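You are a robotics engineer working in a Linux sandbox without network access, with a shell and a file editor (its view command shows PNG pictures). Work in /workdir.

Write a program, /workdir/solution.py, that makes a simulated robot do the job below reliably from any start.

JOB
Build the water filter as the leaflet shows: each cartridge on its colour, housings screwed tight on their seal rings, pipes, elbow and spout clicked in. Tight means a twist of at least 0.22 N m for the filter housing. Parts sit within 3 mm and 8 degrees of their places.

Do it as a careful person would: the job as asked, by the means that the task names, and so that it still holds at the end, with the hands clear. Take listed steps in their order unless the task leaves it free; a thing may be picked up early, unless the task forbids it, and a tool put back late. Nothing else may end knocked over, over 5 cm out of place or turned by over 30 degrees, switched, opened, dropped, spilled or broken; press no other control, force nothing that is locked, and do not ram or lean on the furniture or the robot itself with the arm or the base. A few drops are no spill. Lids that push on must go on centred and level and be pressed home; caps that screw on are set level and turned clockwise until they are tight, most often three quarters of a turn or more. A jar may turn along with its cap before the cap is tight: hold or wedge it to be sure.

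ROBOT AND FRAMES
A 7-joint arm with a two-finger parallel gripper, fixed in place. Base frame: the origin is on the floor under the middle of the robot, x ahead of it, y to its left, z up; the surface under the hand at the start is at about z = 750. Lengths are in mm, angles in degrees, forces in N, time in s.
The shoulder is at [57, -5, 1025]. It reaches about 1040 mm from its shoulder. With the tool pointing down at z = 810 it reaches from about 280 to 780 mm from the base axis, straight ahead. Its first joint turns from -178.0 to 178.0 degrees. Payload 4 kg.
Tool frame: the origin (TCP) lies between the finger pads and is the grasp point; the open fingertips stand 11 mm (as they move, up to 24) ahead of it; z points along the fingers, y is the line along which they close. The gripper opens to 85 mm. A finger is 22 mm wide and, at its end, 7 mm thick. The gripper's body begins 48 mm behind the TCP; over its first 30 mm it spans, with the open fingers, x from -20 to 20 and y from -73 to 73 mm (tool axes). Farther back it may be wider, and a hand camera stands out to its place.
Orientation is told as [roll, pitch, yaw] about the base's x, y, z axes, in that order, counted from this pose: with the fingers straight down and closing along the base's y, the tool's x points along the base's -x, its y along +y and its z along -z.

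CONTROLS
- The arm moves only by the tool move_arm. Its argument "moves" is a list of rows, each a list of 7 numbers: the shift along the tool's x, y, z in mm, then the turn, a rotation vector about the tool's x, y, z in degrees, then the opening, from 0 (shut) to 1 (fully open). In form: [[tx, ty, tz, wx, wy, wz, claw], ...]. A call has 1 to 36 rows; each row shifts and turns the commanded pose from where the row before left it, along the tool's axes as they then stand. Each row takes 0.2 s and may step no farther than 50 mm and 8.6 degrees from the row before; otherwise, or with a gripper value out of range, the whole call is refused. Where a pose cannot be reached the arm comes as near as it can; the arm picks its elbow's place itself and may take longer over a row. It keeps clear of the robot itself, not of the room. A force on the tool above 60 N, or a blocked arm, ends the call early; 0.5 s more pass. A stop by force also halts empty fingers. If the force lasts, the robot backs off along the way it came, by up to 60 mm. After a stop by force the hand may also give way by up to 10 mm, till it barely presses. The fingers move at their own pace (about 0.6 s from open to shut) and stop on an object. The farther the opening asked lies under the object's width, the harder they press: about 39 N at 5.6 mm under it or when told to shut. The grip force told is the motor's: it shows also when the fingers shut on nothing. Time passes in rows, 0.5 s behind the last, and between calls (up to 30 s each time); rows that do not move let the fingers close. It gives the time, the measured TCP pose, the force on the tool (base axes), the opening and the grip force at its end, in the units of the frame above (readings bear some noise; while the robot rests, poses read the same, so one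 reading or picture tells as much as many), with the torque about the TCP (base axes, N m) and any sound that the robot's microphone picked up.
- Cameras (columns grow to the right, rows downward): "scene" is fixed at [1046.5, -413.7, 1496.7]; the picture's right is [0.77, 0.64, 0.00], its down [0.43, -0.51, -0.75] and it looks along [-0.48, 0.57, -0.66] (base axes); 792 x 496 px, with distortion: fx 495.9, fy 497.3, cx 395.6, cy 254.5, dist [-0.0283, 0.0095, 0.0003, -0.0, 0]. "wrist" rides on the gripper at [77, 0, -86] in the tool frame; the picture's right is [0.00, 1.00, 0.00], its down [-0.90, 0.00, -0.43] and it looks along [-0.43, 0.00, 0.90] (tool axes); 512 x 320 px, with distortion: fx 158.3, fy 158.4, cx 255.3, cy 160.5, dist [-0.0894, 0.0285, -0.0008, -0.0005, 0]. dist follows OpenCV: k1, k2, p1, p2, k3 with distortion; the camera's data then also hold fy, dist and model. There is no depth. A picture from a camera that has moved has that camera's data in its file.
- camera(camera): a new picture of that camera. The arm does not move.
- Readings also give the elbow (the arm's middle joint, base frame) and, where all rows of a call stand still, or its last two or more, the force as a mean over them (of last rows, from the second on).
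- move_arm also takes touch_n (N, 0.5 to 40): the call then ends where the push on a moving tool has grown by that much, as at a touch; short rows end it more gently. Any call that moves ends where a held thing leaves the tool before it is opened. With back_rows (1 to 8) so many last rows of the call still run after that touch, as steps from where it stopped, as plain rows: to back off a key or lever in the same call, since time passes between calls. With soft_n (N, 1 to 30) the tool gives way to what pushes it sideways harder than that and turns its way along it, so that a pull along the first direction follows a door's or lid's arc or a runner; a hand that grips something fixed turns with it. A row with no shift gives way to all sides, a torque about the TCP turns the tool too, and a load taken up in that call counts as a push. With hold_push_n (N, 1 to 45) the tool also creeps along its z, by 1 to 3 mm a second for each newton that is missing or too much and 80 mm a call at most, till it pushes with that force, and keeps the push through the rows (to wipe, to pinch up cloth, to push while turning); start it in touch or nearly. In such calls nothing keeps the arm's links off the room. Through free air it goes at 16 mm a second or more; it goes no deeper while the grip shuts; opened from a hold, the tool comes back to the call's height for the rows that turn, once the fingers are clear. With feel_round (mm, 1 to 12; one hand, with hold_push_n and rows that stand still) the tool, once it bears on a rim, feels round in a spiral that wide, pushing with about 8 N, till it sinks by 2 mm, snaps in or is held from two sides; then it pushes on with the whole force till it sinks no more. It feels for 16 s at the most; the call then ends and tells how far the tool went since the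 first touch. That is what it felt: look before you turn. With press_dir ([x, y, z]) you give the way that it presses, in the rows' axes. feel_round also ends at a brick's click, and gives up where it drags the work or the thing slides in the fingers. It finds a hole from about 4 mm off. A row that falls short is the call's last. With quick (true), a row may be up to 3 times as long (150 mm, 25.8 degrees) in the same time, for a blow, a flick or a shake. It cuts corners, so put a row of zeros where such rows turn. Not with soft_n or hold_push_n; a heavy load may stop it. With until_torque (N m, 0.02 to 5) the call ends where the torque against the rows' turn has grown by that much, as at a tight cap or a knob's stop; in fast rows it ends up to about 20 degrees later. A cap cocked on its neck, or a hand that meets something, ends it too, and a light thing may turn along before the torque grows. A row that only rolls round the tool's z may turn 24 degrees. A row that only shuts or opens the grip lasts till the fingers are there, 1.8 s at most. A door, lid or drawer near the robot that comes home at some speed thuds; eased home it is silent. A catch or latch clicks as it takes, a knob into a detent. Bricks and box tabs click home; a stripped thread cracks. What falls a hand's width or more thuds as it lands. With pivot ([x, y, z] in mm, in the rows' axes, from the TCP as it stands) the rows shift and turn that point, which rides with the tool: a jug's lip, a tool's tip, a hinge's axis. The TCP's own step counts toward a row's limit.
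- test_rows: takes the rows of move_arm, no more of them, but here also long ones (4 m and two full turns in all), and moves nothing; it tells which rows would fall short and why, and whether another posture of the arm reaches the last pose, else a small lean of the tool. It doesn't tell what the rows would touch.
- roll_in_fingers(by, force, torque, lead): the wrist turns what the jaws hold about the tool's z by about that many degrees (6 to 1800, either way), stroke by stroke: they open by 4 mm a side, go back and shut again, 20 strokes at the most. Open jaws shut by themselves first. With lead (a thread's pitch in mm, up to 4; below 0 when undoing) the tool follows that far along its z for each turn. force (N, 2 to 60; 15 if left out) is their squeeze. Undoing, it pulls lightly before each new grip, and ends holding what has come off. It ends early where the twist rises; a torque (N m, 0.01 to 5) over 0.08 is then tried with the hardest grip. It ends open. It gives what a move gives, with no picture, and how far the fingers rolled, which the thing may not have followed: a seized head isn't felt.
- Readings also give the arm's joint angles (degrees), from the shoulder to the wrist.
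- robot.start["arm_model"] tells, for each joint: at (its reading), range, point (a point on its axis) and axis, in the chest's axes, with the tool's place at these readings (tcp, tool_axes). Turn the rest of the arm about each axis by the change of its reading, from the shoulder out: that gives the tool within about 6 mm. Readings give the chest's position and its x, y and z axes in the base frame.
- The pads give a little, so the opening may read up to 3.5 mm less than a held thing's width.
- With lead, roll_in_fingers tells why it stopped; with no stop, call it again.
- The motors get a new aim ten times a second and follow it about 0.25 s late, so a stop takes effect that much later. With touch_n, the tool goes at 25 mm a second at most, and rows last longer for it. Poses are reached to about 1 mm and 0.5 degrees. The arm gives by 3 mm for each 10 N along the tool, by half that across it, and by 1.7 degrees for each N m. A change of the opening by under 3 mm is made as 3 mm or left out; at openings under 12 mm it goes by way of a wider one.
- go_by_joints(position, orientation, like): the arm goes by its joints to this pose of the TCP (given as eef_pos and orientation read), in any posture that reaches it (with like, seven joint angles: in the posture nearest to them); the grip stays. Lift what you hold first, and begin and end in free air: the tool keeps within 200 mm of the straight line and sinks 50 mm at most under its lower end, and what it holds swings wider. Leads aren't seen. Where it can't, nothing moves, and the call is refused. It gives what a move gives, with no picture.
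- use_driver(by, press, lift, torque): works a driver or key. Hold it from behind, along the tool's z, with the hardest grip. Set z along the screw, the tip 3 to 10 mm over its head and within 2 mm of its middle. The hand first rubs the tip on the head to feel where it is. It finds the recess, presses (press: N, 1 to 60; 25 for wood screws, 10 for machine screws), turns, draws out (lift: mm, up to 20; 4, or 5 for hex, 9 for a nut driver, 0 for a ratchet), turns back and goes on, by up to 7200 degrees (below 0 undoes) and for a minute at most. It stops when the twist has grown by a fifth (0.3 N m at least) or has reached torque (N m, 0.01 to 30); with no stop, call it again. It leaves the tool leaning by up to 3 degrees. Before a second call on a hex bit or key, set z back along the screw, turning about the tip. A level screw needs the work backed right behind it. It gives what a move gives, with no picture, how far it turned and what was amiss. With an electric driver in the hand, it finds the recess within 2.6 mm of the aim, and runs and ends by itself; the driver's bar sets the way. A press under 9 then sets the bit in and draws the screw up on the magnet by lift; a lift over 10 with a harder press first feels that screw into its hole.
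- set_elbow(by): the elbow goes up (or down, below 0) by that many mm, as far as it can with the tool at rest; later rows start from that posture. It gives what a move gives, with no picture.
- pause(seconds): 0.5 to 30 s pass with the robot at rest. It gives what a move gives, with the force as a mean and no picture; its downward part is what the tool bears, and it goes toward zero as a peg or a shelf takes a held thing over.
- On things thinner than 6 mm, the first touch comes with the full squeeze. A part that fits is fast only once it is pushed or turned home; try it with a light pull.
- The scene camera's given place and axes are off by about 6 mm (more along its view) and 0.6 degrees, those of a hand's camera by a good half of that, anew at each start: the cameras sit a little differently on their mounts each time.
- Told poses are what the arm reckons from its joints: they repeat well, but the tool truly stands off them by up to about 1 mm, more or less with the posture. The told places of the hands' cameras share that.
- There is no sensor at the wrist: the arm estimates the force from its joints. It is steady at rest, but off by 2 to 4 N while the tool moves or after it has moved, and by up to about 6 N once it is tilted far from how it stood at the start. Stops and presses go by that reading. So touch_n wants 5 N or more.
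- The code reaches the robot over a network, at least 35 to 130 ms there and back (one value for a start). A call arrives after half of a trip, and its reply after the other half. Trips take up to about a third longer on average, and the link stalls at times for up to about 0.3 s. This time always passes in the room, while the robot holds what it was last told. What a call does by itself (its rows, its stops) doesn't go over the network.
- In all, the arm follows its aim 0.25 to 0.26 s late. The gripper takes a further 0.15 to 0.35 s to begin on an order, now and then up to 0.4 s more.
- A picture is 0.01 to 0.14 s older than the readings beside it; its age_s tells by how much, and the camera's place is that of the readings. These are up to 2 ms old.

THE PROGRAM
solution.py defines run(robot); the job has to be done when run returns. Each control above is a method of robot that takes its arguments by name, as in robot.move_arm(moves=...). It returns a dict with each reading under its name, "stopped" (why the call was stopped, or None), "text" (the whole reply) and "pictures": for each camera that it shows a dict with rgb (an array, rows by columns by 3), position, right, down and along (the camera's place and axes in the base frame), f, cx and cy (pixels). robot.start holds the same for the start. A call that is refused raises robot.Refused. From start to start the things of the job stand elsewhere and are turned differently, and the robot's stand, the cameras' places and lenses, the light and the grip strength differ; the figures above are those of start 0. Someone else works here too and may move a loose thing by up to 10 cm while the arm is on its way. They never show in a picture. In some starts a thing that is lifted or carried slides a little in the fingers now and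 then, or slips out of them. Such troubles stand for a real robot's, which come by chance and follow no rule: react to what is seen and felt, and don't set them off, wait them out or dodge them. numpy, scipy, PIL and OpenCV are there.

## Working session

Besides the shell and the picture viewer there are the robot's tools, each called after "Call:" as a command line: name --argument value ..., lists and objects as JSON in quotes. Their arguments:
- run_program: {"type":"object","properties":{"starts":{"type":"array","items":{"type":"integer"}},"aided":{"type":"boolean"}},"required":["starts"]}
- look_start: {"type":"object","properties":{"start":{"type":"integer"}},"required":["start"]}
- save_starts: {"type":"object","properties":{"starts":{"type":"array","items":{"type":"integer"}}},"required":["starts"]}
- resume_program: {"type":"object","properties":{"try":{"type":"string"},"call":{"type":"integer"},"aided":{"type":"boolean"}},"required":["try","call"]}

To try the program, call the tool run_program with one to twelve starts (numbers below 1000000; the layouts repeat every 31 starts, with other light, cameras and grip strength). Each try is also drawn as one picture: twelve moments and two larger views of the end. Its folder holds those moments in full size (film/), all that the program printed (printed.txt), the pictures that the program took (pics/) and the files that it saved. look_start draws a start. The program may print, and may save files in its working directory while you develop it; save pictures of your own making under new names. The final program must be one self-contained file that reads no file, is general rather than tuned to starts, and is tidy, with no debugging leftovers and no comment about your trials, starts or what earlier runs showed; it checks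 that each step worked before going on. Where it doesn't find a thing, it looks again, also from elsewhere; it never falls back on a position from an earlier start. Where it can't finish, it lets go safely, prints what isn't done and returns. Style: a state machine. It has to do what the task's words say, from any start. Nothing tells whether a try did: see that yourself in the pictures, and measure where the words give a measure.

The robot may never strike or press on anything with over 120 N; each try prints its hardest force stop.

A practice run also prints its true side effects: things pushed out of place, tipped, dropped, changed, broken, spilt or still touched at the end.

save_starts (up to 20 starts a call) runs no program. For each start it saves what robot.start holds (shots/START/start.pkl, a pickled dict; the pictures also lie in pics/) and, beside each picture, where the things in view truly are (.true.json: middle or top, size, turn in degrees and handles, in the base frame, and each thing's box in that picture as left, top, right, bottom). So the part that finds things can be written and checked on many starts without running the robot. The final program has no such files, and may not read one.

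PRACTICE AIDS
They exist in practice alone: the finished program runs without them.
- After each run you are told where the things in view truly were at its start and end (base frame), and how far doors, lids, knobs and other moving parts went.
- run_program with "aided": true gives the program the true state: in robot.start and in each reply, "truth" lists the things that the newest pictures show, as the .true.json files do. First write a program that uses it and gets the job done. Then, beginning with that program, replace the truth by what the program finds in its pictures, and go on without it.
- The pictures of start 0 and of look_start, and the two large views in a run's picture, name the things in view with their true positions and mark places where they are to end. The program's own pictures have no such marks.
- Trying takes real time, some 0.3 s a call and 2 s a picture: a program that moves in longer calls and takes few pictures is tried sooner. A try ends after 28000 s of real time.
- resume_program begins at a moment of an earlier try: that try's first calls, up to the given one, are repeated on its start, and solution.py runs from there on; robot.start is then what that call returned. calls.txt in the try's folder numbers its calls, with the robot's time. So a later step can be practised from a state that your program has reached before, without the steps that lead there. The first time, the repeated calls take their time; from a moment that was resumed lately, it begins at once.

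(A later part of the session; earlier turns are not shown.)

```bash
cd /workdir; cat src/k_machine.py
```

```text
# ---------------------------------------------------------------------------------------------- the job

LIGHT_PUSH, HELD_PUSH, FIRM_PUSH = 9.0, 24.0, 36.0
TIGHT, TIGHT_ENOUGH = 0.4, 0.3  # N m; the twist that a housing is screwed to, and the least that counts
PITCH, STROKE_STEP = 3.0, 7.5
CAP_WIDTH, CAP_GRIP = 33.8, 114.0  # the height of the fingertips on the cap leaves the housing's dome free
MOST_TROUBLES, MOST_TRANSFERS = 8, 14

# Heights of a part's foot over the base's: where it ends, where the hand takes it, where it counts as entered and where
# it meets its seat; its free way above; and how it is held out. A ring is held out with its far side dipped.
Seating = namedtuple('Seating', 'home release entered rim rise poise', defaults=[UPRIGHT])
PLUGGED = Seating(38.3, 38.3, 45.0, SOCKET_TOP, 27.0)
SLIPPED_ON = Seating(DECK, NECK_TOP + 0.5, NECK_TOP + 3.5, NECK_TOP + 3, 20.0, about((*RING_WALL, 0), turn(Y, -3)) @ shift(-0.4, 0, 0))
LOWERED_IN = Seating(DECK, DECK, DECK + 7, NECK_TOP, 35.0)
SCREWED_ON = Seating(40.5, 49.6, 51.4, NECK_TOP, 98.0)
Step = namedtuple('Step', 'kind at seating')

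RETRY_OFFSETS = ((0, 0), (2.2, 0), (-2.2, 0), (0, 2), (0, -2), (4.5, 0), (-4.5, 0))  # along and across the line of sight

# The slack of a part's pose in the fingers, and the slides (along x, along z, about y) from which it is sought.
HELD, FALLEN, SLID = (0.8, 0.4, 0.8, 1.5, 2.2, 3.0), (0.4, 0.4, 4, 0.3, 0.3, 0.3), (6, 1, 6, 5, 15, 5)
SLIDES = ((0, 0, 0), (5, 0, 0), (-5, 0, 0), (0, 5, 0), (0, 10, 0), (0, 0, 12), (0, 0, -12), (0, 0, 25), (0, 0, -25))


class State(Enum):
    FIND_KIT = auto()
    SURVEY = auto()
    NEXT_STEP = auto()
    LOCATE = auto()
    PLAN = auto()
    PICK = auto()
    CARRY = auto()
    SEAT = auto()
    SET_DOWN = auto()
    CHECK = auto()
    PRESS = auto()
    SWIVEL = auto()
    SCREW = auto()
    INSPECT = auto()
    RECOVER = auto()
    GIVE_UP = auto()
    END = auto()


class Builder:
    """The state machine: each state is the method of its name and returns the next state."""

    def __init__(self, robot):
        self.robot = robot
        self.arm, self.scene = Arm(robot), Scene()
        self.eye = Eye(self.arm)
        self.mover = Mover(self.arm, self.eye, self.scene)
        self.planner = Planner(self.scene, self.arm.kinematics)
        self.steps, self.done = None, []  # the steps that are left, and (step, part) for those that are done
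        self.part = self.transfer = self.origin = self.grip = None
        self.views = []
        self.troubles = self.transfers = self.inspections = 0
        self.pressed = False

    def run(self):
        state = State.FIND_KIT
        while state is not State.END:
            try:
                state = getattr(self, state.name.lower())()
            except (Trouble, self.robot.Refused) as trouble:
                print(f'{state.name}: {trouble}')
                self.troubles += 1
                state = State.END if state is State.GIVE_UP else State.GIVE_UP if self.troubles > MOST_TROUBLES else State.RECOVER

    @property
    def step(self):
        return self.steps[0]

    def seat_pose(self, step, height):
        return self.scene.base @ shift(*step.at, height)

    def offset(self, step, T):
        """How far a part's pose is from its place: a shift and a rotation vector."""
        home = self.seat_pose(step, step.seating.home)
        return min((untwist(inverse(home) @ T @ twin) for twin in step.kind.twins), key=lambda miss: np.linalg.norm(miss[3:]))

    def entered(self, step, T):
        """Whether a part with this pose stands in its seat, home or not."""
        miss, lean = self.offset(step, T), angle_between(T[:3, 2], Z)
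        if step.kind is RINGS:
            return np.hypot(*miss[:2]) < 4 and lean < 25 and miss[2] + DECK < NECK_TOP + 4
        return np.hypot(*miss[:2]) < 4 and lean < 12 and miss[2] + step.seating.home < step.seating.entered + 3.5

    def count_attempt(self, weight=1):
        self.transfers += weight
        if self.transfers > MOST_TRANSFERS:
            self.troubles = MOST_TROUBLES
            raise Trouble(f'the {self.step.kind.name} has been tried too often')

    # ------------------------------------------------------------------ finding things

    def find_kit(self):
        """Find the base, set the hand camera right by it, and read the order of the cartridges off its necks."""
        arm, scene, mover = self.arm, self.scene, self.mover
        overview = View(self.robot.camera(camera='scene')['pictures']['scene'], [])
        fit = scene.locate_base([overview], (450, 0), 750)
        radial = bearing(fit.pose[:3, 3] if fit.support > LIKELY else arm.tool[:3, 3])
        high = pointing(430 * heading(radial) + 1100 * Z, radial)
        mover.require(arm.go_by_joints(high, arm.kinematics.solve(high)[0]))
        views = [self.eye.look()]
        if fit.support < LIKELY or self.troubles:
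            for side in (-50, 50, 0):
                mover.travel(turn(Z, side) @ high)
                views.append(self.eye.look())
            fit = scene.locate_base(views, (450, 0), 750)
        scene.base = fit.pose
        scene.locate_surroundings(views + [overview])
        deck = apply(scene.base, (0, 0, DECK))
        self.views = [mover.look_at(deck, 225, azimuth=azimuth, leans=leans)
                      for azimuth, leans in ((115, [0]), (0, [0]), (0, [35, 25, 15]), (-110, [0]), (-110, [-20]))]
        scene.base = scene.locate_base(self.views, deck, 120).pose
        self.views += self.sweep()
        scene.base = self.eye.calibrate(self.views, on_tray(scene.base))
        if scene.refit_base(self.views[:5]).support < SURE:
            raise Trouble('the base is not found')
        scene.locate_surroundings(self.views)
        scene.map_ground(self.views)
        self.steps = ([Step(PIPES, at, PLUGGED) for at in PIPE_SEATS] + [Step(ELBOWS, INLET, PLUGGED)]
                      + [Step(RINGS, at, SLIPPED_ON) for at in NECKS]
                      + [Step(kind, at, LOWERED_IN) for kind, at in zip(scene.neck_colours(self.views[:5]), NECKS)]
                      + [Step(HOUSINGS, at, SCREWED_ON) for at in NECKS] + [Step(SPOUTS, OUTLET, PLUGGED)])
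        self.find_parts()
        return State.NEXT_STEP

    def sweep(self, xs=(-340, -170, 0, 170, 340), ys=(-80, 90), height=300):
        """Views of the tray from a grid of places above it."""
        places = [(x, y, 0) for k, x in enumerate(xs) for y in ys[::(-1) ** k]]
        return [self.mover.look_at(apply(self.scene.tray, place), height) for place in places]

    def find_parts(self):
        """Find the parts that are not yet mounted, from further places if need be; one may already stand in its seat."""
        scene, self.part = self.scene, None
        known = [thing for thing in scene.things if not thing.mounted and not scene.over_base(thing.middle)]
        fits = [scene.measure(thing, self.views) for thing in known]
        scene.things = ([thing for thing in scene.things if thing.mounted]
                        + [Thing(thing.kind, fit.pose) for thing, fit in zip(known, fits) if fit.proof > 0.36])
        if self.transfers and scene.missing(self.step.kind):
            step = self.step
            fit = max((self.seen_at_seat(step, Thing(step.kind, self.seat_pose(step, DECK) @ turn(Z, yaw)), self.views)
                       for yaw in range(0, 360 if step.kind.swivels else 1, 45)), key=lambda each: each.support)
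            if fit.support > LIKELY:
                scene.things.append(Thing(step.kind, fit.pose))
        scene.find_missing(self.views, scene.tray[:3, 3], 600, leanings=(False,))
        if any(scene.missing(kind) for kind in KINDS):
            self.views += self.sweep((480, 255, 85, -85, -255, -480), (-150, 0, 200), 250)
            scene.find_missing(self.views, scene.tray[:3, 3], 600)

    def survey(self):
        """Find the base and the loose parts anew; look from further places if one is missing."""
        scene = self.scene
        self.arm.set_opening(FULL_WIDTH)
        self.views = self.sweep()
        fit = scene.refit_base(self.views)
        if fit.support < LIKELY:
            fit = max(fit, scene.locate_base(self.views, scene.tray[:3, 3], 500), key=lambda each: each.support)
        scene.move_base(fit.pose)
        self.find_parts()
        if self.steps and not scene.loose(self.step.kind):
            self.troubles += 2
            raise Trouble(f'no {self.step.kind.name} is found')
        return State.NEXT_STEP

    def next_step(self):
        if not self.steps:
            return State.INSPECT
        loose = self.scene.loose(self.step.kind)
        if not loose:
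            return State.SURVEY
        home = self.seat_pose(self.step, 0)[:2, 3]
        at_seat = [thing for thing in loose if np.linalg.norm(thing.pose[:2, 3] - home) < 25]
        self.part = min(at_seat or loose, key=self.planner.ease)
        return State.CHECK if self.entered(self.step, self.part.pose) else State.LOCATE

    def locate(self):
        """Measure the step's part closely, and see whether the parts round it are still where they were."""
        scene, part = self.scene, self.part
        self.arm.set_opening(FULL_WIDTH)
        centre = part.middle
        self.views = [self.mover.look_at(np.r_[centre[:2], TRAY_Z], aside=aside, height=250) for aside in (80, -80)]
        lost = []
        for thing in [thing for thing in scene.things if not thing.mounted and np.linalg.norm(thing.middle - centre) < 260]:
            fit = scene.measure(thing, self.views)
            if fit.support > LIKELY:
                thing.pose = fit.pose
            elif thing is part or (fit.support < 0.25 and fit.sought > 40):
                lost.append(thing)
        scene.things = [thing for thing in scene.things if thing not in lost]
        for thing in lost:
            scene.find_missing(self.views, thing.middle, 170, [thing.kind])
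        if any(scene.missing(thing.kind) for thing in lost):
            raise Trouble(f'a {lost[0].kind.name} is no longer where it was')
        return State.NEXT_STEP if part in lost else State.PLAN

    # ------------------------------------------------------------------ moving a part

    def plan(self):
        self.count_attempt()
        seating = self.step.seating
        self.transfer = self.planner.plan(self.part, Place(self.seat_pose(self.step, seating.release), seating.rise, True))
        if self.transfer is NO_TRANSFER:
            raise Trouble(f'the {self.step.kind.name} cannot be taken')
        return State.PICK

    def pick(self):
        """Look once more from just before the part, then take it and lift it."""
        arm, scene, mover = self.arm, self.scene, self.mover
        _, thing, grasp, twin, _ = self.transfer
        arm.set_opening(grasp.opening)
        planned = thing.pose @ twin @ grasp.pose
        mover.travel(backed(planned, STAND_OFF))
        view = self.eye.look()
        fit = scene.measure(thing, self.views + [view], square=False)
        near = scene.refit(Thing(thing.kind, fit.pose), [view], (0.7, 0.7, 0.5, 1, 1, 1), (3, 2), thing)
        if near.support < 0.33 and near.sought > 15:
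            self.troubles += 1
            return State.LOCATE
        thing.pose = fit.pose @ twin
        tool = thing.pose @ grasp.pose
        if self.planner.room(thing).hand_gap(tool, grasp.opening) < -1:
            self.views.append(view)
            return State.PLAN
        try:
            mover.close_on(thing, grasp, tool)
            self.origin = Place(thing.pose)
            if not mover.lift(self.planner.lift(thing.kind)):
                raise Trouble(f'the {thing.kind.name} holds fast')
        except Trouble:
            self.planner.failed.append((thing.kind, grasp))
            raise
        self.grip, self.pressed, arm.sounds = mover.load.pose, False, ''
        return State.CARRY

    def fit_load(self, view, grip, slack=HELD, **options):
        pads = view.tool @ shift(0, 0, fingertip(view.width) - 6)
        return fit_pose(self.mover.load.shape, view.tool @ grip, [view], slack, frame=pads, **options)

    def slid_grip(self, view):
        """The best fit of the part if it has slid in the fingers."""
        guess = view.tool @ self.grip
        fallen = [fit_pose(self.mover.load.shape, raised(guess, -drop), [view], FALLEN, NEAR) for drop in (6, 12, 18, 26)]
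        turned = [self.fit_load(view, self.grip, SLID, nudge=np.array([x, 0, z, 0, tilt, 0])) for x, z, tilt in SLIDES]
        return max(fallen + turned, key=lambda each: each.support)

    def examine_load(self, certainty=0.8):
        """Measure how the part sits in the fingers; a change is believed if the picture supports it that well.

        A slide must show again from higher up, before another background.
        """
        mover, view = self.mover, self.eye.look()
        mover.require(True)
        fit = self.fit_load(view, self.grip, reaches=NEAR)

        def believed():
            return fit.support > certainty and np.linalg.norm((fit.pose - view.tool @ self.grip)[:3, 3]) < 3.5 / certainty ** 2

        if fit.support < 0.8 or not believed():
            slid = self.slid_grip(view)
            if slid.support > max(fit.support + 0.15, certainty):
                grip = inverse(view.tool) @ slid.pose
                mover.lift(30)
                view = self.eye.look()
                fit, again = (self.fit_load(view, each, reaches=NEAR) for each in (self.grip, grip))
                if again.support > max(fit.support + 0.1, certainty - 0.1):
                    fit, self.grip = again, inverse(view.tool) @ again.pose
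                    mover.load = mover.load._replace(pose=self.grip)
        if believed():
            mover.load = mover.load._replace(pose=inverse(view.tool) @ fit.pose)
        mover.carried.pose = view.tool @ mover.load.pose
        return view

    def goal_tool(self):
        place = self.transfer.place
        return place.pose @ (self.step.seating.poise if place.seat else UPRIGHT) @ inverse(self.mover.load.pose)

    def align(self, height, offset=(0, 0)):
        """Look at the part and the base together, and bring the part over its seat at a height above its goal."""
        scene, place = self.scene, self.transfer.place
        fit = scene.refit_base([self.examine_load()])
        if fit.support < 0.22 and fit.sought > 25:
            raise Trouble('the base is no longer where it was')
        if fit.support > LIKELY:
            self.transfer = self.transfer._replace(place=place._replace(pose=fit.pose @ inverse(scene.base) @ place.pose))
            scene.move_base(fit.pose)
        self.check_room()
        sight = bearing(place.pose[:3, 3] - (self.arm.tool @ self.eye.mount)[:3, 3])
        self.mover.require(self.arm.move(shift(apply(turn(Z, sight), (*offset, height))) @ self.goal_tool(), 7, rest=1, touch_n=9))

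    def check_room(self):
        if self.mover.room().hand_gap(self.goal_tool(), self.arm.width) < -2.5:
            raise Trouble('the part sits too badly in the fingers')

    def carry(self):
        place = self.transfer.place
        self.examine_load(0.55)
        self.grip = self.mover.load.pose
        self.check_room()
        self.mover.travel(raised(self.goal_tool(), place.rise))
        return State.SEAT if place.seat else State.SET_DOWN

    def set_down(self):
        """Lower the part until it touches, and let it go."""
        arm, mover = self.arm, self.mover
        self.examine_load(0.65)
        goal = self.goal_tool()
        mover.require(arm.move(raised(goal, 8), touch_n=8))
        free = arm.settle()
        arm.sink(goal, free, 3.5, -8)
        arm.unload(free)
        mover.require(True)
        thing = mover.carried
        mover.let_go()
        thing.pose = thing.kind.lying(thing.pose, self.scene.floor(thing.middle))
        return State.LOCATE

    # ------------------------------------------------------------------ seating a part

    def seat(self):
        """Bring the part into its seat and let it go; where it does not go in, try again a little to the side."""
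        arm, mover, seating = self.arm, self.mover, self.step.seating
        rim = seating.rim - seating.release
        if seating is SCREWED_ON:
            self.align(seating.rise - 4)
            mover.require(arm.move(raised(self.goal_tool(), rim + 15), 10, touch_n=9))
        self.align(rim + 9)
        for offset in RETRY_OFFSETS:
            self.align(rim + 3.5, offset)
            goal, free = self.goal_tool(), arm.settle()
            seated = self.lower_in(goal, free)
            arm.unload(free)
            if seated or not mover.holds() or not mover.lift(goal[2, 3] + rim + 9 - arm.aim[2, 3]):
                mover.let_go()
                return State.CHECK
        raise Trouble(f'the {self.step.kind.name} does not go into its seat')

    def lower_in(self, goal, free):
        """Lower the part, rocking it under a light push where it binds, until it rests in its seat or clicks in."""
        arm, seating = self.arm, self.step.seating
        push, entered = LIGHT_PUSH if seating is PLUGGED else LIGHT_PUSH / 2, seating.entered - seating.release
        for radius in (1.2, 1.8):
            if not arm.sink(goal, free, push, entered) and self.mover.holds():
                arm.rock((arm.tool @ self.mover.load.pose)[:3, 3], radius)
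        if not arm.sink(goal, free, push, entered):
            return False
        if arm.sink(goal, free, 4.5, 1.5 if seating is PLUGGED else -5) and 'snap' not in arm.sounds and arm.force[2] - free[2] < 4:
            return False  # nothing resists: the part has gone past its seat
        if seating is PLUGGED and 'snap' not in arm.sounds:
            arm.sink(goal, free, HELD_PUSH, -3)
        return True

    def seen_at_seat(self, step, part, views):
        """The best fit of a part that stands upright in its seat, at any of the heights that it can have there."""
        seating, yaw = step.seating, self.offset(step, part.pose)[5] if step.kind.swivels else 0.0
        heights = np.arange(seating.home, seating.rim + 2, 4.5)
        slack = (1.0, 1.0, 2, 8, 8, 1) if step.kind is RINGS else (0.5, 0.5, 2, 1, 1, 10 if step.kind.swivels else 1)
        fits = [self.scene.refit(Thing(step.kind, self.seat_pose(step, height) @ turn(Z, yaw + more)), views, slack, NEAR, part)
                for height in heights for more in ((0, -15, 15) if step.kind.swivels else (0,))]
        return max(fits, key=lambda fit: fit.support)

    def look_at_seat(self, step, first=()):
        seat, height = self.seat_pose(step, DECK)[:3, 3], 290 if step.kind is SPOUTS else 225
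        views = list(first) + [self.mover.look_at(seat, height, aside=aside) for aside in (90, -90)[len(first):]]
        fit = self.scene.refit_base(views)
        if fit.support > LIKELY:
            self.scene.move_base(fit.pose)
        return views

    def check(self):
        """See that the part is in its seat, and what it still needs."""
        step, part, arm = self.step, self.part, self.arm
        here = [self.eye.look()] if np.linalg.norm(arm.tool[:3, 3] - part.middle) < 160 else []
        self.views = self.look_at_seat(step, here)
        fit = self.seen_at_seat(step, part, self.views)
        part.pose, miss = fit.pose, self.offset(step, fit.pose)
        if fit.support < 0.35 or not self.entered(step, fit.pose):
            raise Trouble(f'the {step.kind.name} is not in its seat')
        if step.seating is SCREWED_ON:
            return State.SCREW
        if step.seating is SLIPPED_ON and (miss[2] > 4.5 or np.hypot(*miss[3:5]) > 10):
            return State.PRESS
        if step.seating is PLUGGED and 'snap' not in arm.sounds and not (self.pressed and miss[2] < 2.2):
            return State.PRESS
        if step.kind.swivels and abs(miss[5]) > 3:
            return State.SWIVEL
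        return self.step_done()

    def step_done(self):
        self.part.pose, self.part.mounted = self.seat_pose(self.step, self.step.seating.home), True
        self.done.append((self.steps.pop(0), self.part))
        self.troubles = self.transfers = 0
        self.planner.failed.clear()
        self.arm.sounds = ''
        return State.NEXT_STEP

    def upright_at_home(self):
        yaw = self.offset(self.step, self.part.pose)[5] if self.step.kind.swivels else 0.0
        return self.seat_pose(self.step, self.step.seating.home) @ turn(Z, yaw)

    def press(self):
        """Push a plug home with the fingertips, or wipe a ring off the rim of its neck on the side where it hangs."""
        arm, mover, plug = self.arm, self.mover, self.step.seating is PLUGGED
        self.count_attempt(3 if plug else 2)
        home, twins = self.upright_at_home(), self.part.kind.twins
        high_side = bearing(-self.part.pose[:3, 2])
        if not plug:
            twins = [turn(Z, high_side + more - bearing(home[:3, 0])) for more in (0, 12, -12)]
        push, goal = self.planner.push(self.part, home, twins)
        inward = shift(0 * X if plug else -4 * heading(high_side))
        above = inward @ raised(goal, 12)
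        arm.set_opening(push.opening)
        mover.travel(backed(above, STAND_OFF))
        mover.require(arm.move(above, 12, touch_n=9))
        arm.set_opening(push.width)
        free = arm.settle()
        if plug:
            arm.move(goal, 4, touch_n=7)
        else:
            arm.move(inward @ raised(goal, 5.5), 3, rest=1, touch_n=9)
            arm.move(shift(0.4 * inward[:3, 3] / 4) @ raised(goal, 4.5), 1, rest=1)
        arm.sink(goal, free, FIRM_PUSH if plug else LIGHT_PUSH, -6 if plug else -1)
        self.pressed = arm.force[2] - free[2] > FIRM_PUSH
        arm.unload(free)
        arm.set_opening(push.opening)
        mover.require(arm.rise(5 if plug else 15) and arm.move(backed(arm.tool, STAND_OFF), 15))
        return State.CHECK

    def swivel(self):
        """Turn the part in its socket to point the way that the leaflet shows."""
        arm, mover, part = self.arm, self.mover, self.part
        self.count_attempt(2)
        part.pose = self.upright_at_home()
        _, grasp, tools = self.planner.swivel(part, -self.offset(self.step, part.pose)[5])
        arm.set_opening(grasp.opening)
        mover.travel(backed(tools[0], STAND_OFF))
        mover.close_on(part, grasp, tools[0])
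        arm.follow(tools[1:], rest=1, touch_n=15)
        mover.let_go()
        return State.CHECK

    def stroke(self):
        """Tool poses on the cap of the tight housing, in steps of a clockwise stroke; the tool leans if it has to."""
        room, centre = self.planner.room(self.part), self.seat_pose(self.step, SCREWED_ON.home + CAP_GRIP)[:3, 3]

        def free(T):
            return room.hand_gap(T, CAP_WIDTH + 12) > 0 and self.arm.kinematics.solve(T, raised(T, 20)) is not None

        for lean in (0, 8, 15, 22, 30):
            grip = shift(0, 0, 11 * np.sin(np.radians(lean))) @ backed(pointing((0, 0, 0), 0, lean), fingertip(CAP_WIDTH))
            left, right = (list(takewhile(free, [shift(centre) @ turn(Z, bearing(centre) + side * angle) @ grip
                                                 for angle in np.arange(0, 128, STROKE_STEP)])) for side in (1, -1))
            if len(left) + len(right) > 16:
                return left[::-1] + right[1:]
        raise Trouble('the housing cannot be reached')

    def tighten(self):
        """Wind the arm up against the cap in small steps with the hardest grip; tells whether the cap takes the twist."""
        arm = self.arm
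        free = arm.torque[2]
        arm.set_opening(0)
        for _ in range(12):
            if arm.torque[2] - free < TIGHT:
                arm.move(about(self.part.pose[:3, 3], turn(Z, -0.4)) @ arm.aim, rest=2)
        held = arm.torque[2]
        arm.set_opening(CAP_WIDTH + 12)
        return held - arm.torque[2] > TIGHT_ENOUGH

    def screw(self):
        """Turn the housing clockwise, stroke by stroke and following its thread down, until it takes the twist."""
        arm, mover, step = self.arm, self.mover, self.step
        self.count_attempt(3)
        arc, height, tight = self.stroke(), max(self.offset(step, self.part.pose)[2], 0.0), False
        quick = angle_between(arc[0][:3, 2], -Z) < 1
        pace = 3 if quick else 1
        arc, descent = arc[::pace], PITCH * STROKE_STEP * pace / 360
        arm.set_opening(CAP_WIDTH + 12)
        mover.travel(raised(arc[0], height + 20))
        arm.settle()
        mover.require(arm.move(raised(arc[0], height), 7, touch_n=9))
        for _ in range(3 + 200 // (pace * len(arc))):
            arm.set_opening(CAP_WIDTH - 2.8)  # a grip that slips before the thread can suffer
            if arm.width < CAP_WIDTH - 1.8 or arm.width > CAP_WIDTH + 3.5:
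                arm.set_opening(CAP_WIDTH + 12)
                raise Trouble('the fingers did not close on the cap')
            heights = np.maximum(height - descent * np.arange(len(arc)), 0)
            stopped = not arm.follow([raised(T, h) for T, h in zip(arc, heights)][1:], until_torque=TIGHT, quick=quick)
            arm.set_opening(CAP_WIDTH + 12)
            reached = int(np.argmin([np.linalg.norm(untwist(inverse(T) @ arm.tool)[3:]) for T in arc]))
            height = heights[reached]
            tight = (stopped or height == 0) and self.tighten()
            if tight:
                break
            mover.require(arm.follow([raised(T, height) for T in arc[reached::-1]], quick=quick))
        mover.require(arm.rise(35, step=12))
        fit = self.seen_at_seat(step, self.part, self.look_at_seat(step))
        self.part.pose = fit.pose
        if fit.support < 0.35:
            raise Trouble('the housing is not on its neck')
        return self.step_done() if tight and self.offset(step, fit.pose)[2] < 2.8 else State.SCREW

    # ------------------------------------------------------------------ ending

    def inspect(self):
        """See that the parts that show are still as they should be, and take the hand clear."""
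        self.arm.set_opening(FULL_WIDTH)
        for at in (INLET, OUTLET):
            step, part = next((step, part) for step, part in self.done if step.at == at)
            fit = self.seen_at_seat(step, part, self.look_at_seat(step))
            miss = self.offset(step, fit.pose)
            if fit.support < 0.35 or abs(miss[5]) > 5 or miss[2] > 3:
                self.inspections += 1
                self.done.remove((step, part))
                self.steps.append(step)
                self.part, part.pose, part.mounted, self.pressed = part, fit.pose, False, False
                return State.CHECK if self.inspections < 4 else State.GIVE_UP
        self.mover.travel(self.mover.viewpoint(self.scene.base[:3, 3], 380))
        print('The water filter is built.')
        return State.END

    def recover(self):
        """Put down what the hand holds, get clear of the parts and look at everything anew."""
        arm, mover = self.arm, self.mover
        if mover.holds() and mover.lift(max(25.0, self.goal_tool()[2, 3] + self.transfer.place.rise - arm.aim[2, 3])):
            self.transfer = self.transfer._replace(place=self.origin)
            mover.travel(raised(self.goal_tool(), self.origin.rise))
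            self.set_down()
        elif mover.holds():
            mover.let_go()
        else:
            mover.carried = mover.load = None
            arm.move(backed(arm.tool, 25), 10)
        return State.FIND_KIT if self.steps is None else State.SURVEY

    def give_up(self):
        names = ['everything'] if self.steps is None else [step.kind.name for step in self.steps] or ['the last inspection']
        print('Not done: ' + ', '.join(names))
        self.recover()
        self.mover.travel(self.mover.room().overhead(self.arm.tool, self.arm.width))
        return State.END


def run(robot):
    Builder(robot).run()
```

```bash
cd /workdir; cat src/d_view.py src/d_w_search.py src/e_hand.py
```

```text
# ---------------------------------------------------------------------------------------------- pictures

TRAY_TINT, WOOD_TINT = np.array([-0.215, 0.215, -0.60]), np.array([0.095, -0.30, -0.32])


def tints(rgb):
    """Per pixel: log red/green, log blue/green and log brightness."""
    logs = np.log(cv2.GaussianBlur(rgb.astype(np.float32), (0, 0), 0.6) + 4)
    return np.dstack([logs[..., 0] - logs[..., 1], logs[..., 2] - logs[..., 1], logs.mean(2)])


def white_point(tint):
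    """The tint that white has in a picture, judged by the tray; None if too little of that shows."""
    pixels = tint[::2, ::2].reshape(-1, 3)
    pixels = pixels[pixels[:, 2] > 3.4]
    guess = TRAY_TINT + [-0.04, 0.03, 0]
    for width in (0.17, 0.14, 0.1, 0.07, 0.05):
        near = pixels[np.linalg.norm(pixels[:, :2] - guess[:2], axis=1) < width]
        if len(near) < 600:
            return None
        guess = np.median(near, axis=0)
    return guess - TRAY_TINT


class View:
    """A picture with its camera model and, per pixel, how well it matches each colour."""

    def __init__(self, picture, whites):
        """whites: the white points of this camera's pictures so far; this one's is added."""
        self.told = pose(np.array([picture['right'], picture['down'], picture['along']]).T, picture['position'])
        self.told[:3, :3] = Rotation.from_matrix(self.told[:3, :3]).as_matrix()
        self.pose = self.told
        self.focus = np.array([picture['f'], picture.get('fy', picture['f'])])
        self.centre = np.array([picture['cx'], picture['cy']])
        self.lens = np.array(picture.get('dist', np.zeros(5)), float)
        self.rgb = np.array(picture['rgb'], np.uint8)
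        self.free = np.ones(self.rgb.shape[:2], np.uint8)
        self.screens = []  # (shape, pose) of solids that hide what lies behind them
        tint = tints(self.rgb)
        own = white_point(tint)
        if own is not None:
            whites.append(own)
        self.white = np.median(whites, axis=0) if whites else np.array([-0.04, 0.03, 5.0])
        if own is not None:
            self.white[2] = (self.white[2] + own[2]) / 2
        red, blue, light = np.moveaxis(tint - self.white.astype(np.float32), 2, 0)
        hue = np.hypot(red, blue + 0.02)
        neutral = ramp(hue, 0.22, 0.12)
        slate = ramp(np.hypot(red - TRAY_TINT[0], blue - TRAY_TINT[1]), 0.14, 0.08)
        wood = ramp(np.hypot(red - WOOD_TINT[0], blue - WOOD_TINT[1]), 0.14, 0.08)
        self.match = {
            WHITE: neutral * ramp(light, -0.85, -0.45),
            PALE: neutral * ramp(light, -1.4, -1.0),
            GREY: neutral * ramp(light, -1.6, -1.3) * ramp(light, -0.15, -0.45),
            BLACK: ramp(hue, 0.27, 0.17) * ramp(light, -0.8, -1.05),
            CHROME: np.maximum(ramp(hue, 0.24, 0.12) * ramp(light, -1.2, -0.7), ramp(light, -0.12, 0.1) * (1 - wood)),
            BLUE: ramp(blue, 0.28, 0.42),
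            GREEN: ramp(red, -0.12, -0.28) * ramp(blue, 0.08, -0.08),
            RED: ramp(red, 0.14, 0.32),
            SLATE: slate,
            GROUND: np.maximum(slate, wood),
            SHADE: ramp(light, -0.1, -1.2),
        }

    def project(self, points, camera=None):
        """The pixels of points; those that the lens cannot show land far outside the picture."""
        camera = self.pose if camera is None else camera
        local = (points - camera[:3, 3]) @ camera[:3, :3]
        depth = np.maximum(local[..., 2], 1e-3)
        x, y = np.clip(local[..., 0] / depth, -3, 3), np.clip(local[..., 1] / depth, -3, 3)
        k1, k2, p1, p2, k3 = self.lens
        rr = x * x + y * y
        capped = np.minimum(rr, 3.6)
        scale = 1 + capped * (k1 + capped * (k2 + capped * k3))
        return np.stack([x * scale + 2 * p1 * x * y + p2 * (rr + 2 * x * x),
                         y * scale + 2 * p2 * x * y + p1 * (rr + 2 * y * y)], -1) * self.focus + self.centre

    def rays(self, pixels):
        matrix = np.array([[self.focus[0], 0, self.centre[0]], [0, self.focus[1], self.centre[1]], [0, 0, 1]])
        flat = cv2.undistortPointsIter(np.reshape(pixels, (-1, 1, 2)).astype(float), matrix, self.lens, None, None,
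                                       (cv2.TERM_CRITERIA_COUNT, 12, 0))[:, 0]
        return unit(np.c_[flat, np.ones(len(flat))]) @ self.pose[:3, :3].T

    @staticmethod
    def sample(image, pixels):
        """An image's values at an array (rows, columns, 2) of pixels; zero outside it."""
        return cv2.remap(image, pixels.astype(np.float32), None, cv2.INTER_LINEAR)

    def shows(self, pixels):
        return self.sample(self.free, pixels) > 0

    def without(self, pieces, screens=()):
        """The same view with the pixels left out that convex pieces (arrays of points) cover."""
        view = copy(self)
        view.free, view.screens = self.free.copy(), list(screens)
        for points in pieces:
            points = points[(points - self.pose[:3, 3]) @ self.pose[:3, 2] > 5]
            if len(points):
                outline = cv2.convexHull(np.int32(self.project(points) * 8))
                cv2.fillConvexPoly(view.free, outline, 0, shift=3)
                cv2.polylines(view.free, [outline], True, 0, 2, shift=3)
        return view


# ---------------------------------------------------------------------------------------------- fitting

FAR, NEAR = (6, 5, 4, 3, 2, 2), (4, 3, 2, 2)  # how many pixels away the edges are sought, round after round

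# weights: how clearly an edge was found; contrasts: how well the colours on its two sides can be told apart
Edges = namedtuple('Edges', 'view points pixels normals weights contrasts sections')

# support: the share of the sought edges that was found in place, where those that cannot show count little;
# proof: the same share, where they count fully and only edges with a change of colour are taken as found
Fit = namedtuple('Fit', 'pose support proof sought')


def visible_contours(view, shape, T):
    """Points where the shape's colour should end in a view: places, pixels, outward normals, rods and the colours beyond."""
    eye = apply(inverse(T), view.pose[:3, 3])
    pixel_size = np.linalg.norm(eye - shape.middle) / view.focus[0]
    points, tangents, rods = shape.contours(eye, max(2.0 * pixel_size, shape.reach / 40))
    colours = shape.colour[rods]
    depth = np.linalg.norm(points - eye, axis=1)
    aside = unit(np.cross(tangents, points - eye)) * (depth / view.focus[0])[:, None]
    probes = [shape.cast(eye, unit(points + step * aside - eye))[1] for step in (-1.5, -0.4, 0.4, 1.5)]
    keep = (probes[0] == probes[1]) & (probes[2] == probes[3]) & (probes[1] != probes[2])
    keep &= shape.cast(eye, unit(points - eye))[0] > depth - 3
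    for (screen, place), step in product(view.screens, (-1.5, 1.5)):
        relative = inverse(place) @ T
        keep &= screen.cast(apply(relative, eye), unit(points + step * aside - eye) @ relative[:3, :3].T)[0] > depth - 1.5
    flip = probes[2] == colours
    keep &= (flip | (probes[1] == colours)) & (colours < SHADE)
    beyond = np.where(flip, probes[1], probes[2])[keep]
    aside = np.where(flip[:, None], -aside, aside)[keep]
    points, tangents, rods = points[keep], tangents[keep], rods[keep]
    world = apply(T, points)
    pixels = view.project(world)
    along = unit(view.project(apply(T, points + 0.1 * tangents)) - pixels)
    normals = along[:, ::-1] * [1, -1]
    normals *= np.sign(((view.project(apply(T, points + aside)) - pixels) * normals).sum(1))[:, None]
    keep = np.ones(len(points), bool)
    if len(points):
        keep = view.shows(pixels[:, None] + normals[:, None] * [[-2], [2]]).all(1)
    return points[keep], pixels[keep], normals[keep], rods[keep], beyond[keep]


def find_edges(view, shape, T, reach):
    """Search across the shape's expected contours, up to `reach` pixels, for the true ones."""
    points, pixels, normals, rods, beyond = visible_contours(view, shape, T)
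    colours, sections = shape.colour[rods], shape.section[rods]
    if not len(points):
        return Edges(view, points, pixels, normals, np.zeros(0), np.zeros(0), sections)
    steps = np.arange(-2 * reach - 6, 2 * reach + 7) / 2
    lines = pixels[:, None] + steps[None, :, None] * normals[:, None]
    along = normals[:, None, ::-1] * [1, -1]
    image = view.rgb.astype(np.float32) / np.exp(view.white[2])
    profile = sum(view.sample(image, lines + side * along) for side in (-0.8, 0, 0.8)) / 3
    on_white = (colours == CHROME) & (view.sample(view.match[WHITE], lines[:, -8:]).min(1) > 0.6)
    shiny = (colours == CHROME) & ~on_white
    profile[shiny] *= 0.55 / (profile[shiny].mean(2, keepdims=True) + 0.02)  # highlights would outshine the true edges
    change = np.zeros_like(profile)
    change[:, 1:-1] = profile[:, 2:] - profile[:, :-2]
    grey = change.mean(2, keepdims=True)
    slope = np.sqrt(grey[..., 0] ** 2 + 4 * ((change - grey) ** 2).sum(2))
    inside = np.zeros(lines.shape[:2], np.float32)
    for colour in np.unique(colours):
        inside[colours == colour] = view.sample(view.match[colour], lines[colours == colour])
    if (beyond == SHADE).any():
        inside[beyond == SHADE] = 1 - view.sample(view.match[SHADE], lines[beyond == SHADE])
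    if on_white.any():
        inside[on_white] = np.minimum(2 * view.sample(view.match[SHADE], lines[on_white]), 1)
    inner, outer = (cv2.filter2D(inside, -1, np.array([[1] * 4 + [0] * 7], np.float32)[:, ::side] / 4) for side in (1, -1))
    alike = np.minimum(inner, outer)
    score = np.sqrt(slope) * (inner - alike) + 0.3 * np.sqrt(np.maximum(slope - 0.08, 0)) * alike
    score *= view.shows(lines) * (np.abs(steps) <= reach)
    best = (score * np.exp(-0.5 * (steps / reach) ** 2)).argmax(1)
    rows = np.arange(len(points))
    best = np.clip(best, 3, len(steps) - 4)
    strength = score[rows, best]
    best += slope[rows[:, None], best[:, None] + np.arange(-2, 3)].argmax(1) - 2
    before, peak, after = (slope[rows, best + k] for k in (-1, 0, 1))
    offset = steps[best] + 0.25 * np.clip((before - after) / np.minimum(before - 2 * peak + after, -1e-6), -1, 1)
    contrasts = ramp(alike[:, len(steps) // 2], 0.9, 0.6)
    return Edges(view, points, pixels + offset[:, None] * normals, normals, ramp(strength, 0.02, 0.15), contrasts, sections)


def edge_errors(edges, T, camera=None):
    return ((edges.view.project(apply(T, edges.points), camera) - edges.pixels) * edges.normals).sum(1)


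def softened(errors, scale):
    """Errors whose squares grow only slowly beyond `scale`, so that false edges count little."""
    return np.sign(errors) * scale * np.sqrt(np.log1p((errors / scale) ** 2))


def fit_pose(shape, guess, views, slack, reaches=FAR, frame=None, nudge=np.zeros(6)):
    """Fit a shape to its edges in the views.

    slack tells how far the pose is expected to differ from the guess: shifts along and turns about the axes of
    `frame` (by default level, at the shape's middle). The search begins `nudge` away from the guess.
    """
    frame = shift(apply(guess, shape.middle)) if frame is None else frame
    relative, slack = inverse(frame) @ guess, np.r_[slack, 0.6 if CHROME in shape.colour else 0.15]
    state = np.r_[nudge, 0.0]  # the last entry is how much wider than the shape its picture is, in pixels
    found = []

    def errors(state):
        T = frame @ twist(state) @ relative
        return np.concatenate([edge_errors(edges, T) + state[6] for edges in found])

    for reach in reaches:
        found = [find_edges(view, shape, frame @ twist(state) @ relative, reach) for view in views]
        weights = np.concatenate([edges.weights for edges in found])
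        if np.count_nonzero(weights) < 6:
            return Fit(guess, 0.0, 0.0, len(weights))
        for _ in range(3):
            now = errors(state)
            slopes = np.array([(errors(state + step) - now) / 0.05 for step in 0.05 * np.eye(7)]).T
            trust = weights / (1 + (now / (0.25 * reach)) ** 2) / 0.6 ** 2
            stiffness = (slopes.T * trust) @ slopes + np.diag(slack ** -2.0)
            state = state - np.linalg.solve(stiffness, (slopes.T * trust) @ now + state / slack ** 2)
    sections, contrasts = np.concatenate([edges.sections for edges in found]), np.concatenate([edges.contrasts for edges in found])
    agreeing = np.sqrt(weights) * (np.abs(errors(state)) < 1.0)

    def share(hits, counts):
        """The share of hits, held down by the section that has the fewest."""
        overall = hits.sum() / counts.sum()
        return float(np.sqrt(overall * ((np.bincount(sections, hits) + 3 * overall) / (np.bincount(sections, counts) + 3)).min()))

    return Fit(frame @ twist(state) @ relative, share(agreeing, np.maximum(agreeing, 0.25 + 0.75 * contrasts)),
               share(agreeing * contrasts, np.ones(len(agreeing))), len(agreeing))


# ---------------------------------------------------------------------------------------------- searching

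Marks = namedtuple('Marks', 'points colour wanted weight', defaults=[1.0])
Guess = namedtuple('Guess', 'score pose')


class Evidence:
    """How well the views agree that a colour is at the places of a level grid, at any height."""

    LEVEL, COARSE = 6.0, 4

    def __init__(self, views, centre, half, step=3.0):
        self.views, self.step = views, step
        self.cells = int(np.ceil(2 * half / step / self.COARSE))
        self.size = self.cells * self.COARSE
        self.corner = np.asarray(centre)[:2] - step * (self.size - 1) / 2
        self.known = {}

    def layer(self, colour, level):
        if (colour, level) not in self.known:
            ticks = (np.arange(self.cells) * self.COARSE + (self.COARSE - 1) / 2) * self.step
            points = lattice(ticks + self.corner[0], ticks + self.corner[1], [level * self.LEVEL]).reshape(self.cells, -1, 3)
            total, weight = np.zeros((2, self.size, self.size), np.float32)
            for view in self.views:
                nearness = (300 / np.linalg.norm(points - view.pose[:3, 3], axis=2)) ** 4
                fine = cv2.resize(np.dstack([view.project(points), nearness]).astype(np.float32), (self.size, self.size))
                trust = fine[..., 2] * view.shows(fine[..., :2])
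                total += trust * view.sample(view.match[colour], fine[..., :2])
                weight += trust
            self.known[colour, level] = total / np.maximum(weight, 1e-6)
        return self.known[colour, level]

    def scores(self, pattern, yaw):
        """How well a pattern of marks, turned by yaw, fits with its origin at each place of the grid."""
        score = np.ones((self.size, self.size), np.float32)
        for marks in pattern:
            total = np.zeros_like(score)
            points = apply(turn(Z, yaw), marks.points) / [self.step, self.step, self.LEVEL]
            for i, j, level in np.rint(points).astype(int):
                to, source = (tuple(slice(max(0, k), max(0, self.size + min(0, k))) for k in (sign * i, sign * j)) for sign in (-1, 1))
                total[to] += self.layer(marks.colour, level)[source]
            share = np.clip(total / len(points), 0, 1)
            score *= (share if marks.wanted else 1 - share) ** marks.weight
        return score

    def search(self, pattern, yaws, count=1, apart=20.0):
        """The best guesses, some way apart, for the pattern's pose."""
        best, best_yaw = np.zeros((2, self.size, self.size), np.float32)
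        for yaw in yaws:
            score = self.scores(pattern, yaw)
            best_yaw[score > best] = yaw
            best = np.maximum(best, score)
        guesses = []
        for _ in range(count):
            i, j = np.unravel_index(best.argmax(), best.shape)
            place = shift(*(self.corner + self.step * np.array([i, j])), 0) @ turn(Z, best_yaw[i, j])
            guesses.append(Guess(float(best[i, j]), place))
            cv2.circle(best, (int(j), int(i)), int(apart / self.step), 0, -1)
        return guesses


def thinned(points, count):
    """A few of the points, spread out evenly."""
    chosen, gap = [], np.linalg.norm(points - points.mean(0), axis=1)
    for _ in range(min(count, len(points))):
        chosen.append(points[gap.argmax()])
        gap = np.minimum(gap, np.linalg.norm(points - chosen[-1], axis=1)) if len(chosen) > 1 else np.linalg.norm(points - chosen[0], axis=1)
    return np.array(chosen)


def pattern_of(shape, rest, around):
    """Marks for a shape that rests in a pose: its colours within it, and another colour round it."""
    cores = {}
    for i, rod in enumerate(shape.rods):
        line = np.linspace(rod.start, rod.end, 3 + 2 * int(shape.length[i] / 8))[1:-1]
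        if rod.radius > 12:
            middle = (rod.radius + rod.bore) / 2 if rod.bore else 0.7 * rod.radius
            line = (line[:, None] + middle * shape.circle(i, middle, 10)).reshape(-1, 3)
        if rod.colour != CLEAR and not (shape is HOUSING and rod.bore):
            cores.setdefault(rod.colour, []).append(apply(rest, line))
    pattern = [Marks(thinned(np.vstack(lines), 20), colour, True) for colour, lines in cores.items()]
    main = max(pattern, key=lambda marks: len(marks.points))
    ticks = np.arange(-shape.reach - 15, shape.reach + 15, 2.0)
    plane = lattice(ticks, ticks, [np.median(main.points[:, 2])])
    gap = KDTree(apply(rest, shape.skin)[:, :2]).query(plane[:, :2])[0]
    outside = shape.distance(apply(inverse(rest), plane)) > 0
    border = thinned(plane[(gap > 8) & (gap < 11) & outside], 20)
    sides = np.array_split(border[np.argsort(np.arctan2(border[:, 1], border[:, 0]))], 4)
    return pattern + [Marks(side, around, True, 0.25) for side in sides]


def resting(shape, orientation, floor):
    """The shape's pose when it rests in an orientation on a floor, with its middle over the origin."""
    lowest = apply(orientation, shape.skin)[:, 2].min()
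    return shift(*-apply(orientation, shape.middle)[:2], floor - lowest) @ orientation


def best_views(views, points, count):
    """The views that show most of the points, from nearest by."""
    shares = {view: view.shows(view.project(points[None])).mean() for view in views}
    showing = [view for view in views if shares[view] > 0.25]
    return sorted(showing, key=lambda view: np.linalg.norm(view.pose[:3, 3] - points.mean(0)) / np.sqrt(shares[view]))[:count]


# ---------------------------------------------------------------------------------------------- the hand

FULL_WIDTH = 85.0


def fingertip(width):
    """How far the fingertips stand ahead of the TCP: the fingers swing forward as they close."""
    return 11 + 0.95 * (np.sqrt(57.15 ** 2 - (width / 2 - 4.9) ** 2) - 43.04)


def finger_boxes(width):
    """Boxes (lowest corner, highest corner) round both fingers in the tool frame; the pads come first."""
    half, tip = width / 2, fingertip(width)
    boxes = []
    for x, inner, outer, back, front in (
            (11, half, half + 7.5, tip - 20, tip),
            (11, half, half + 12, tip - 38, tip - 20),
            (14, half + 2, half + 22, tip - 46, tip - 34),
            (20, half + 2, half + 32, tip - 60, tip - 42),
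            (20, min(half + 2, 0.5 * half + 6), max(half + 32, 58 + 0.3 * half), -95, tip - 60)):
        boxes += [((-x, inner, back), (x, outer, front)), ((-x, -outer, back), (x, -inner, front))]
    return np.array(boxes)


BODY_BOXES = np.array([
    ((-22, -38, -100), (22, 38, -60)),       # palm
    ((-40, -42, -150), (40, 42, -96)),       # gripper housing
    ((-47, -47, -340), (47, 47, -140)),      # wrist
    ((60, -22, -122), (100, 22, -78)),       # hand camera
    ((30, -15, -140), (80, 15, -102)),       # its bracket
    ((30, -48, -200), (90, 48, -143)),       # sensor head on the wrist
    ((-60, -26, -140), (-30, 26, -88)),      # block opposite the camera
], float)


def hand_boxes(width):
    return np.vstack([finger_boxes(width), BODY_BOXES])


BOX_MARGINS = np.repeat([1.0, 2.0, 3.0, 4.0, 5.0, 8.0], [2, 2, 2, 2, 2, len(BODY_BOXES)])
OWN_MARGINS = np.repeat([-0.5, 5.0], [10, len(BODY_BOXES)])  # toward the part that the hand comes for


def box_corners(boxes):
    picks = np.array([[i, j, k] for i in (0, 1) for j in (0, 1) for k in (0, 1)])
    return boxes[:, picks, np.arange(3)]


def box_distance(boxes, points):
    """The distance from each box to the nearest of the points; negative if one is inside."""
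    if not len(points):
        return np.full(len(boxes), np.inf)
    gap = np.maximum(boxes[:, None, 0] - points, points - boxes[:, None, 1])
    return (np.linalg.norm(np.maximum(gap, 0), axis=2) + np.minimum(gap.max(2), 0)).min(1)


def mask_hand(view, tool, width):
    """Mark the pixels that the hand covers."""
    view.free[:] = 1
    for corners in box_corners(np.vstack([finger_boxes(width), BODY_BOXES[:1]])):
        points = np.vstack([(corners[:, None] * (1 - k) + corners * k).reshape(-1, 3) for k in (0, 0.25, 0.5)])
        outline = cv2.convexHull(np.int32(view.project(apply(tool, points)) * 8))
        cv2.fillConvexPoly(view.free, outline, 0, shift=3)
    view.free = cv2.erode(view.free, np.ones((3, 3), np.uint8))
```

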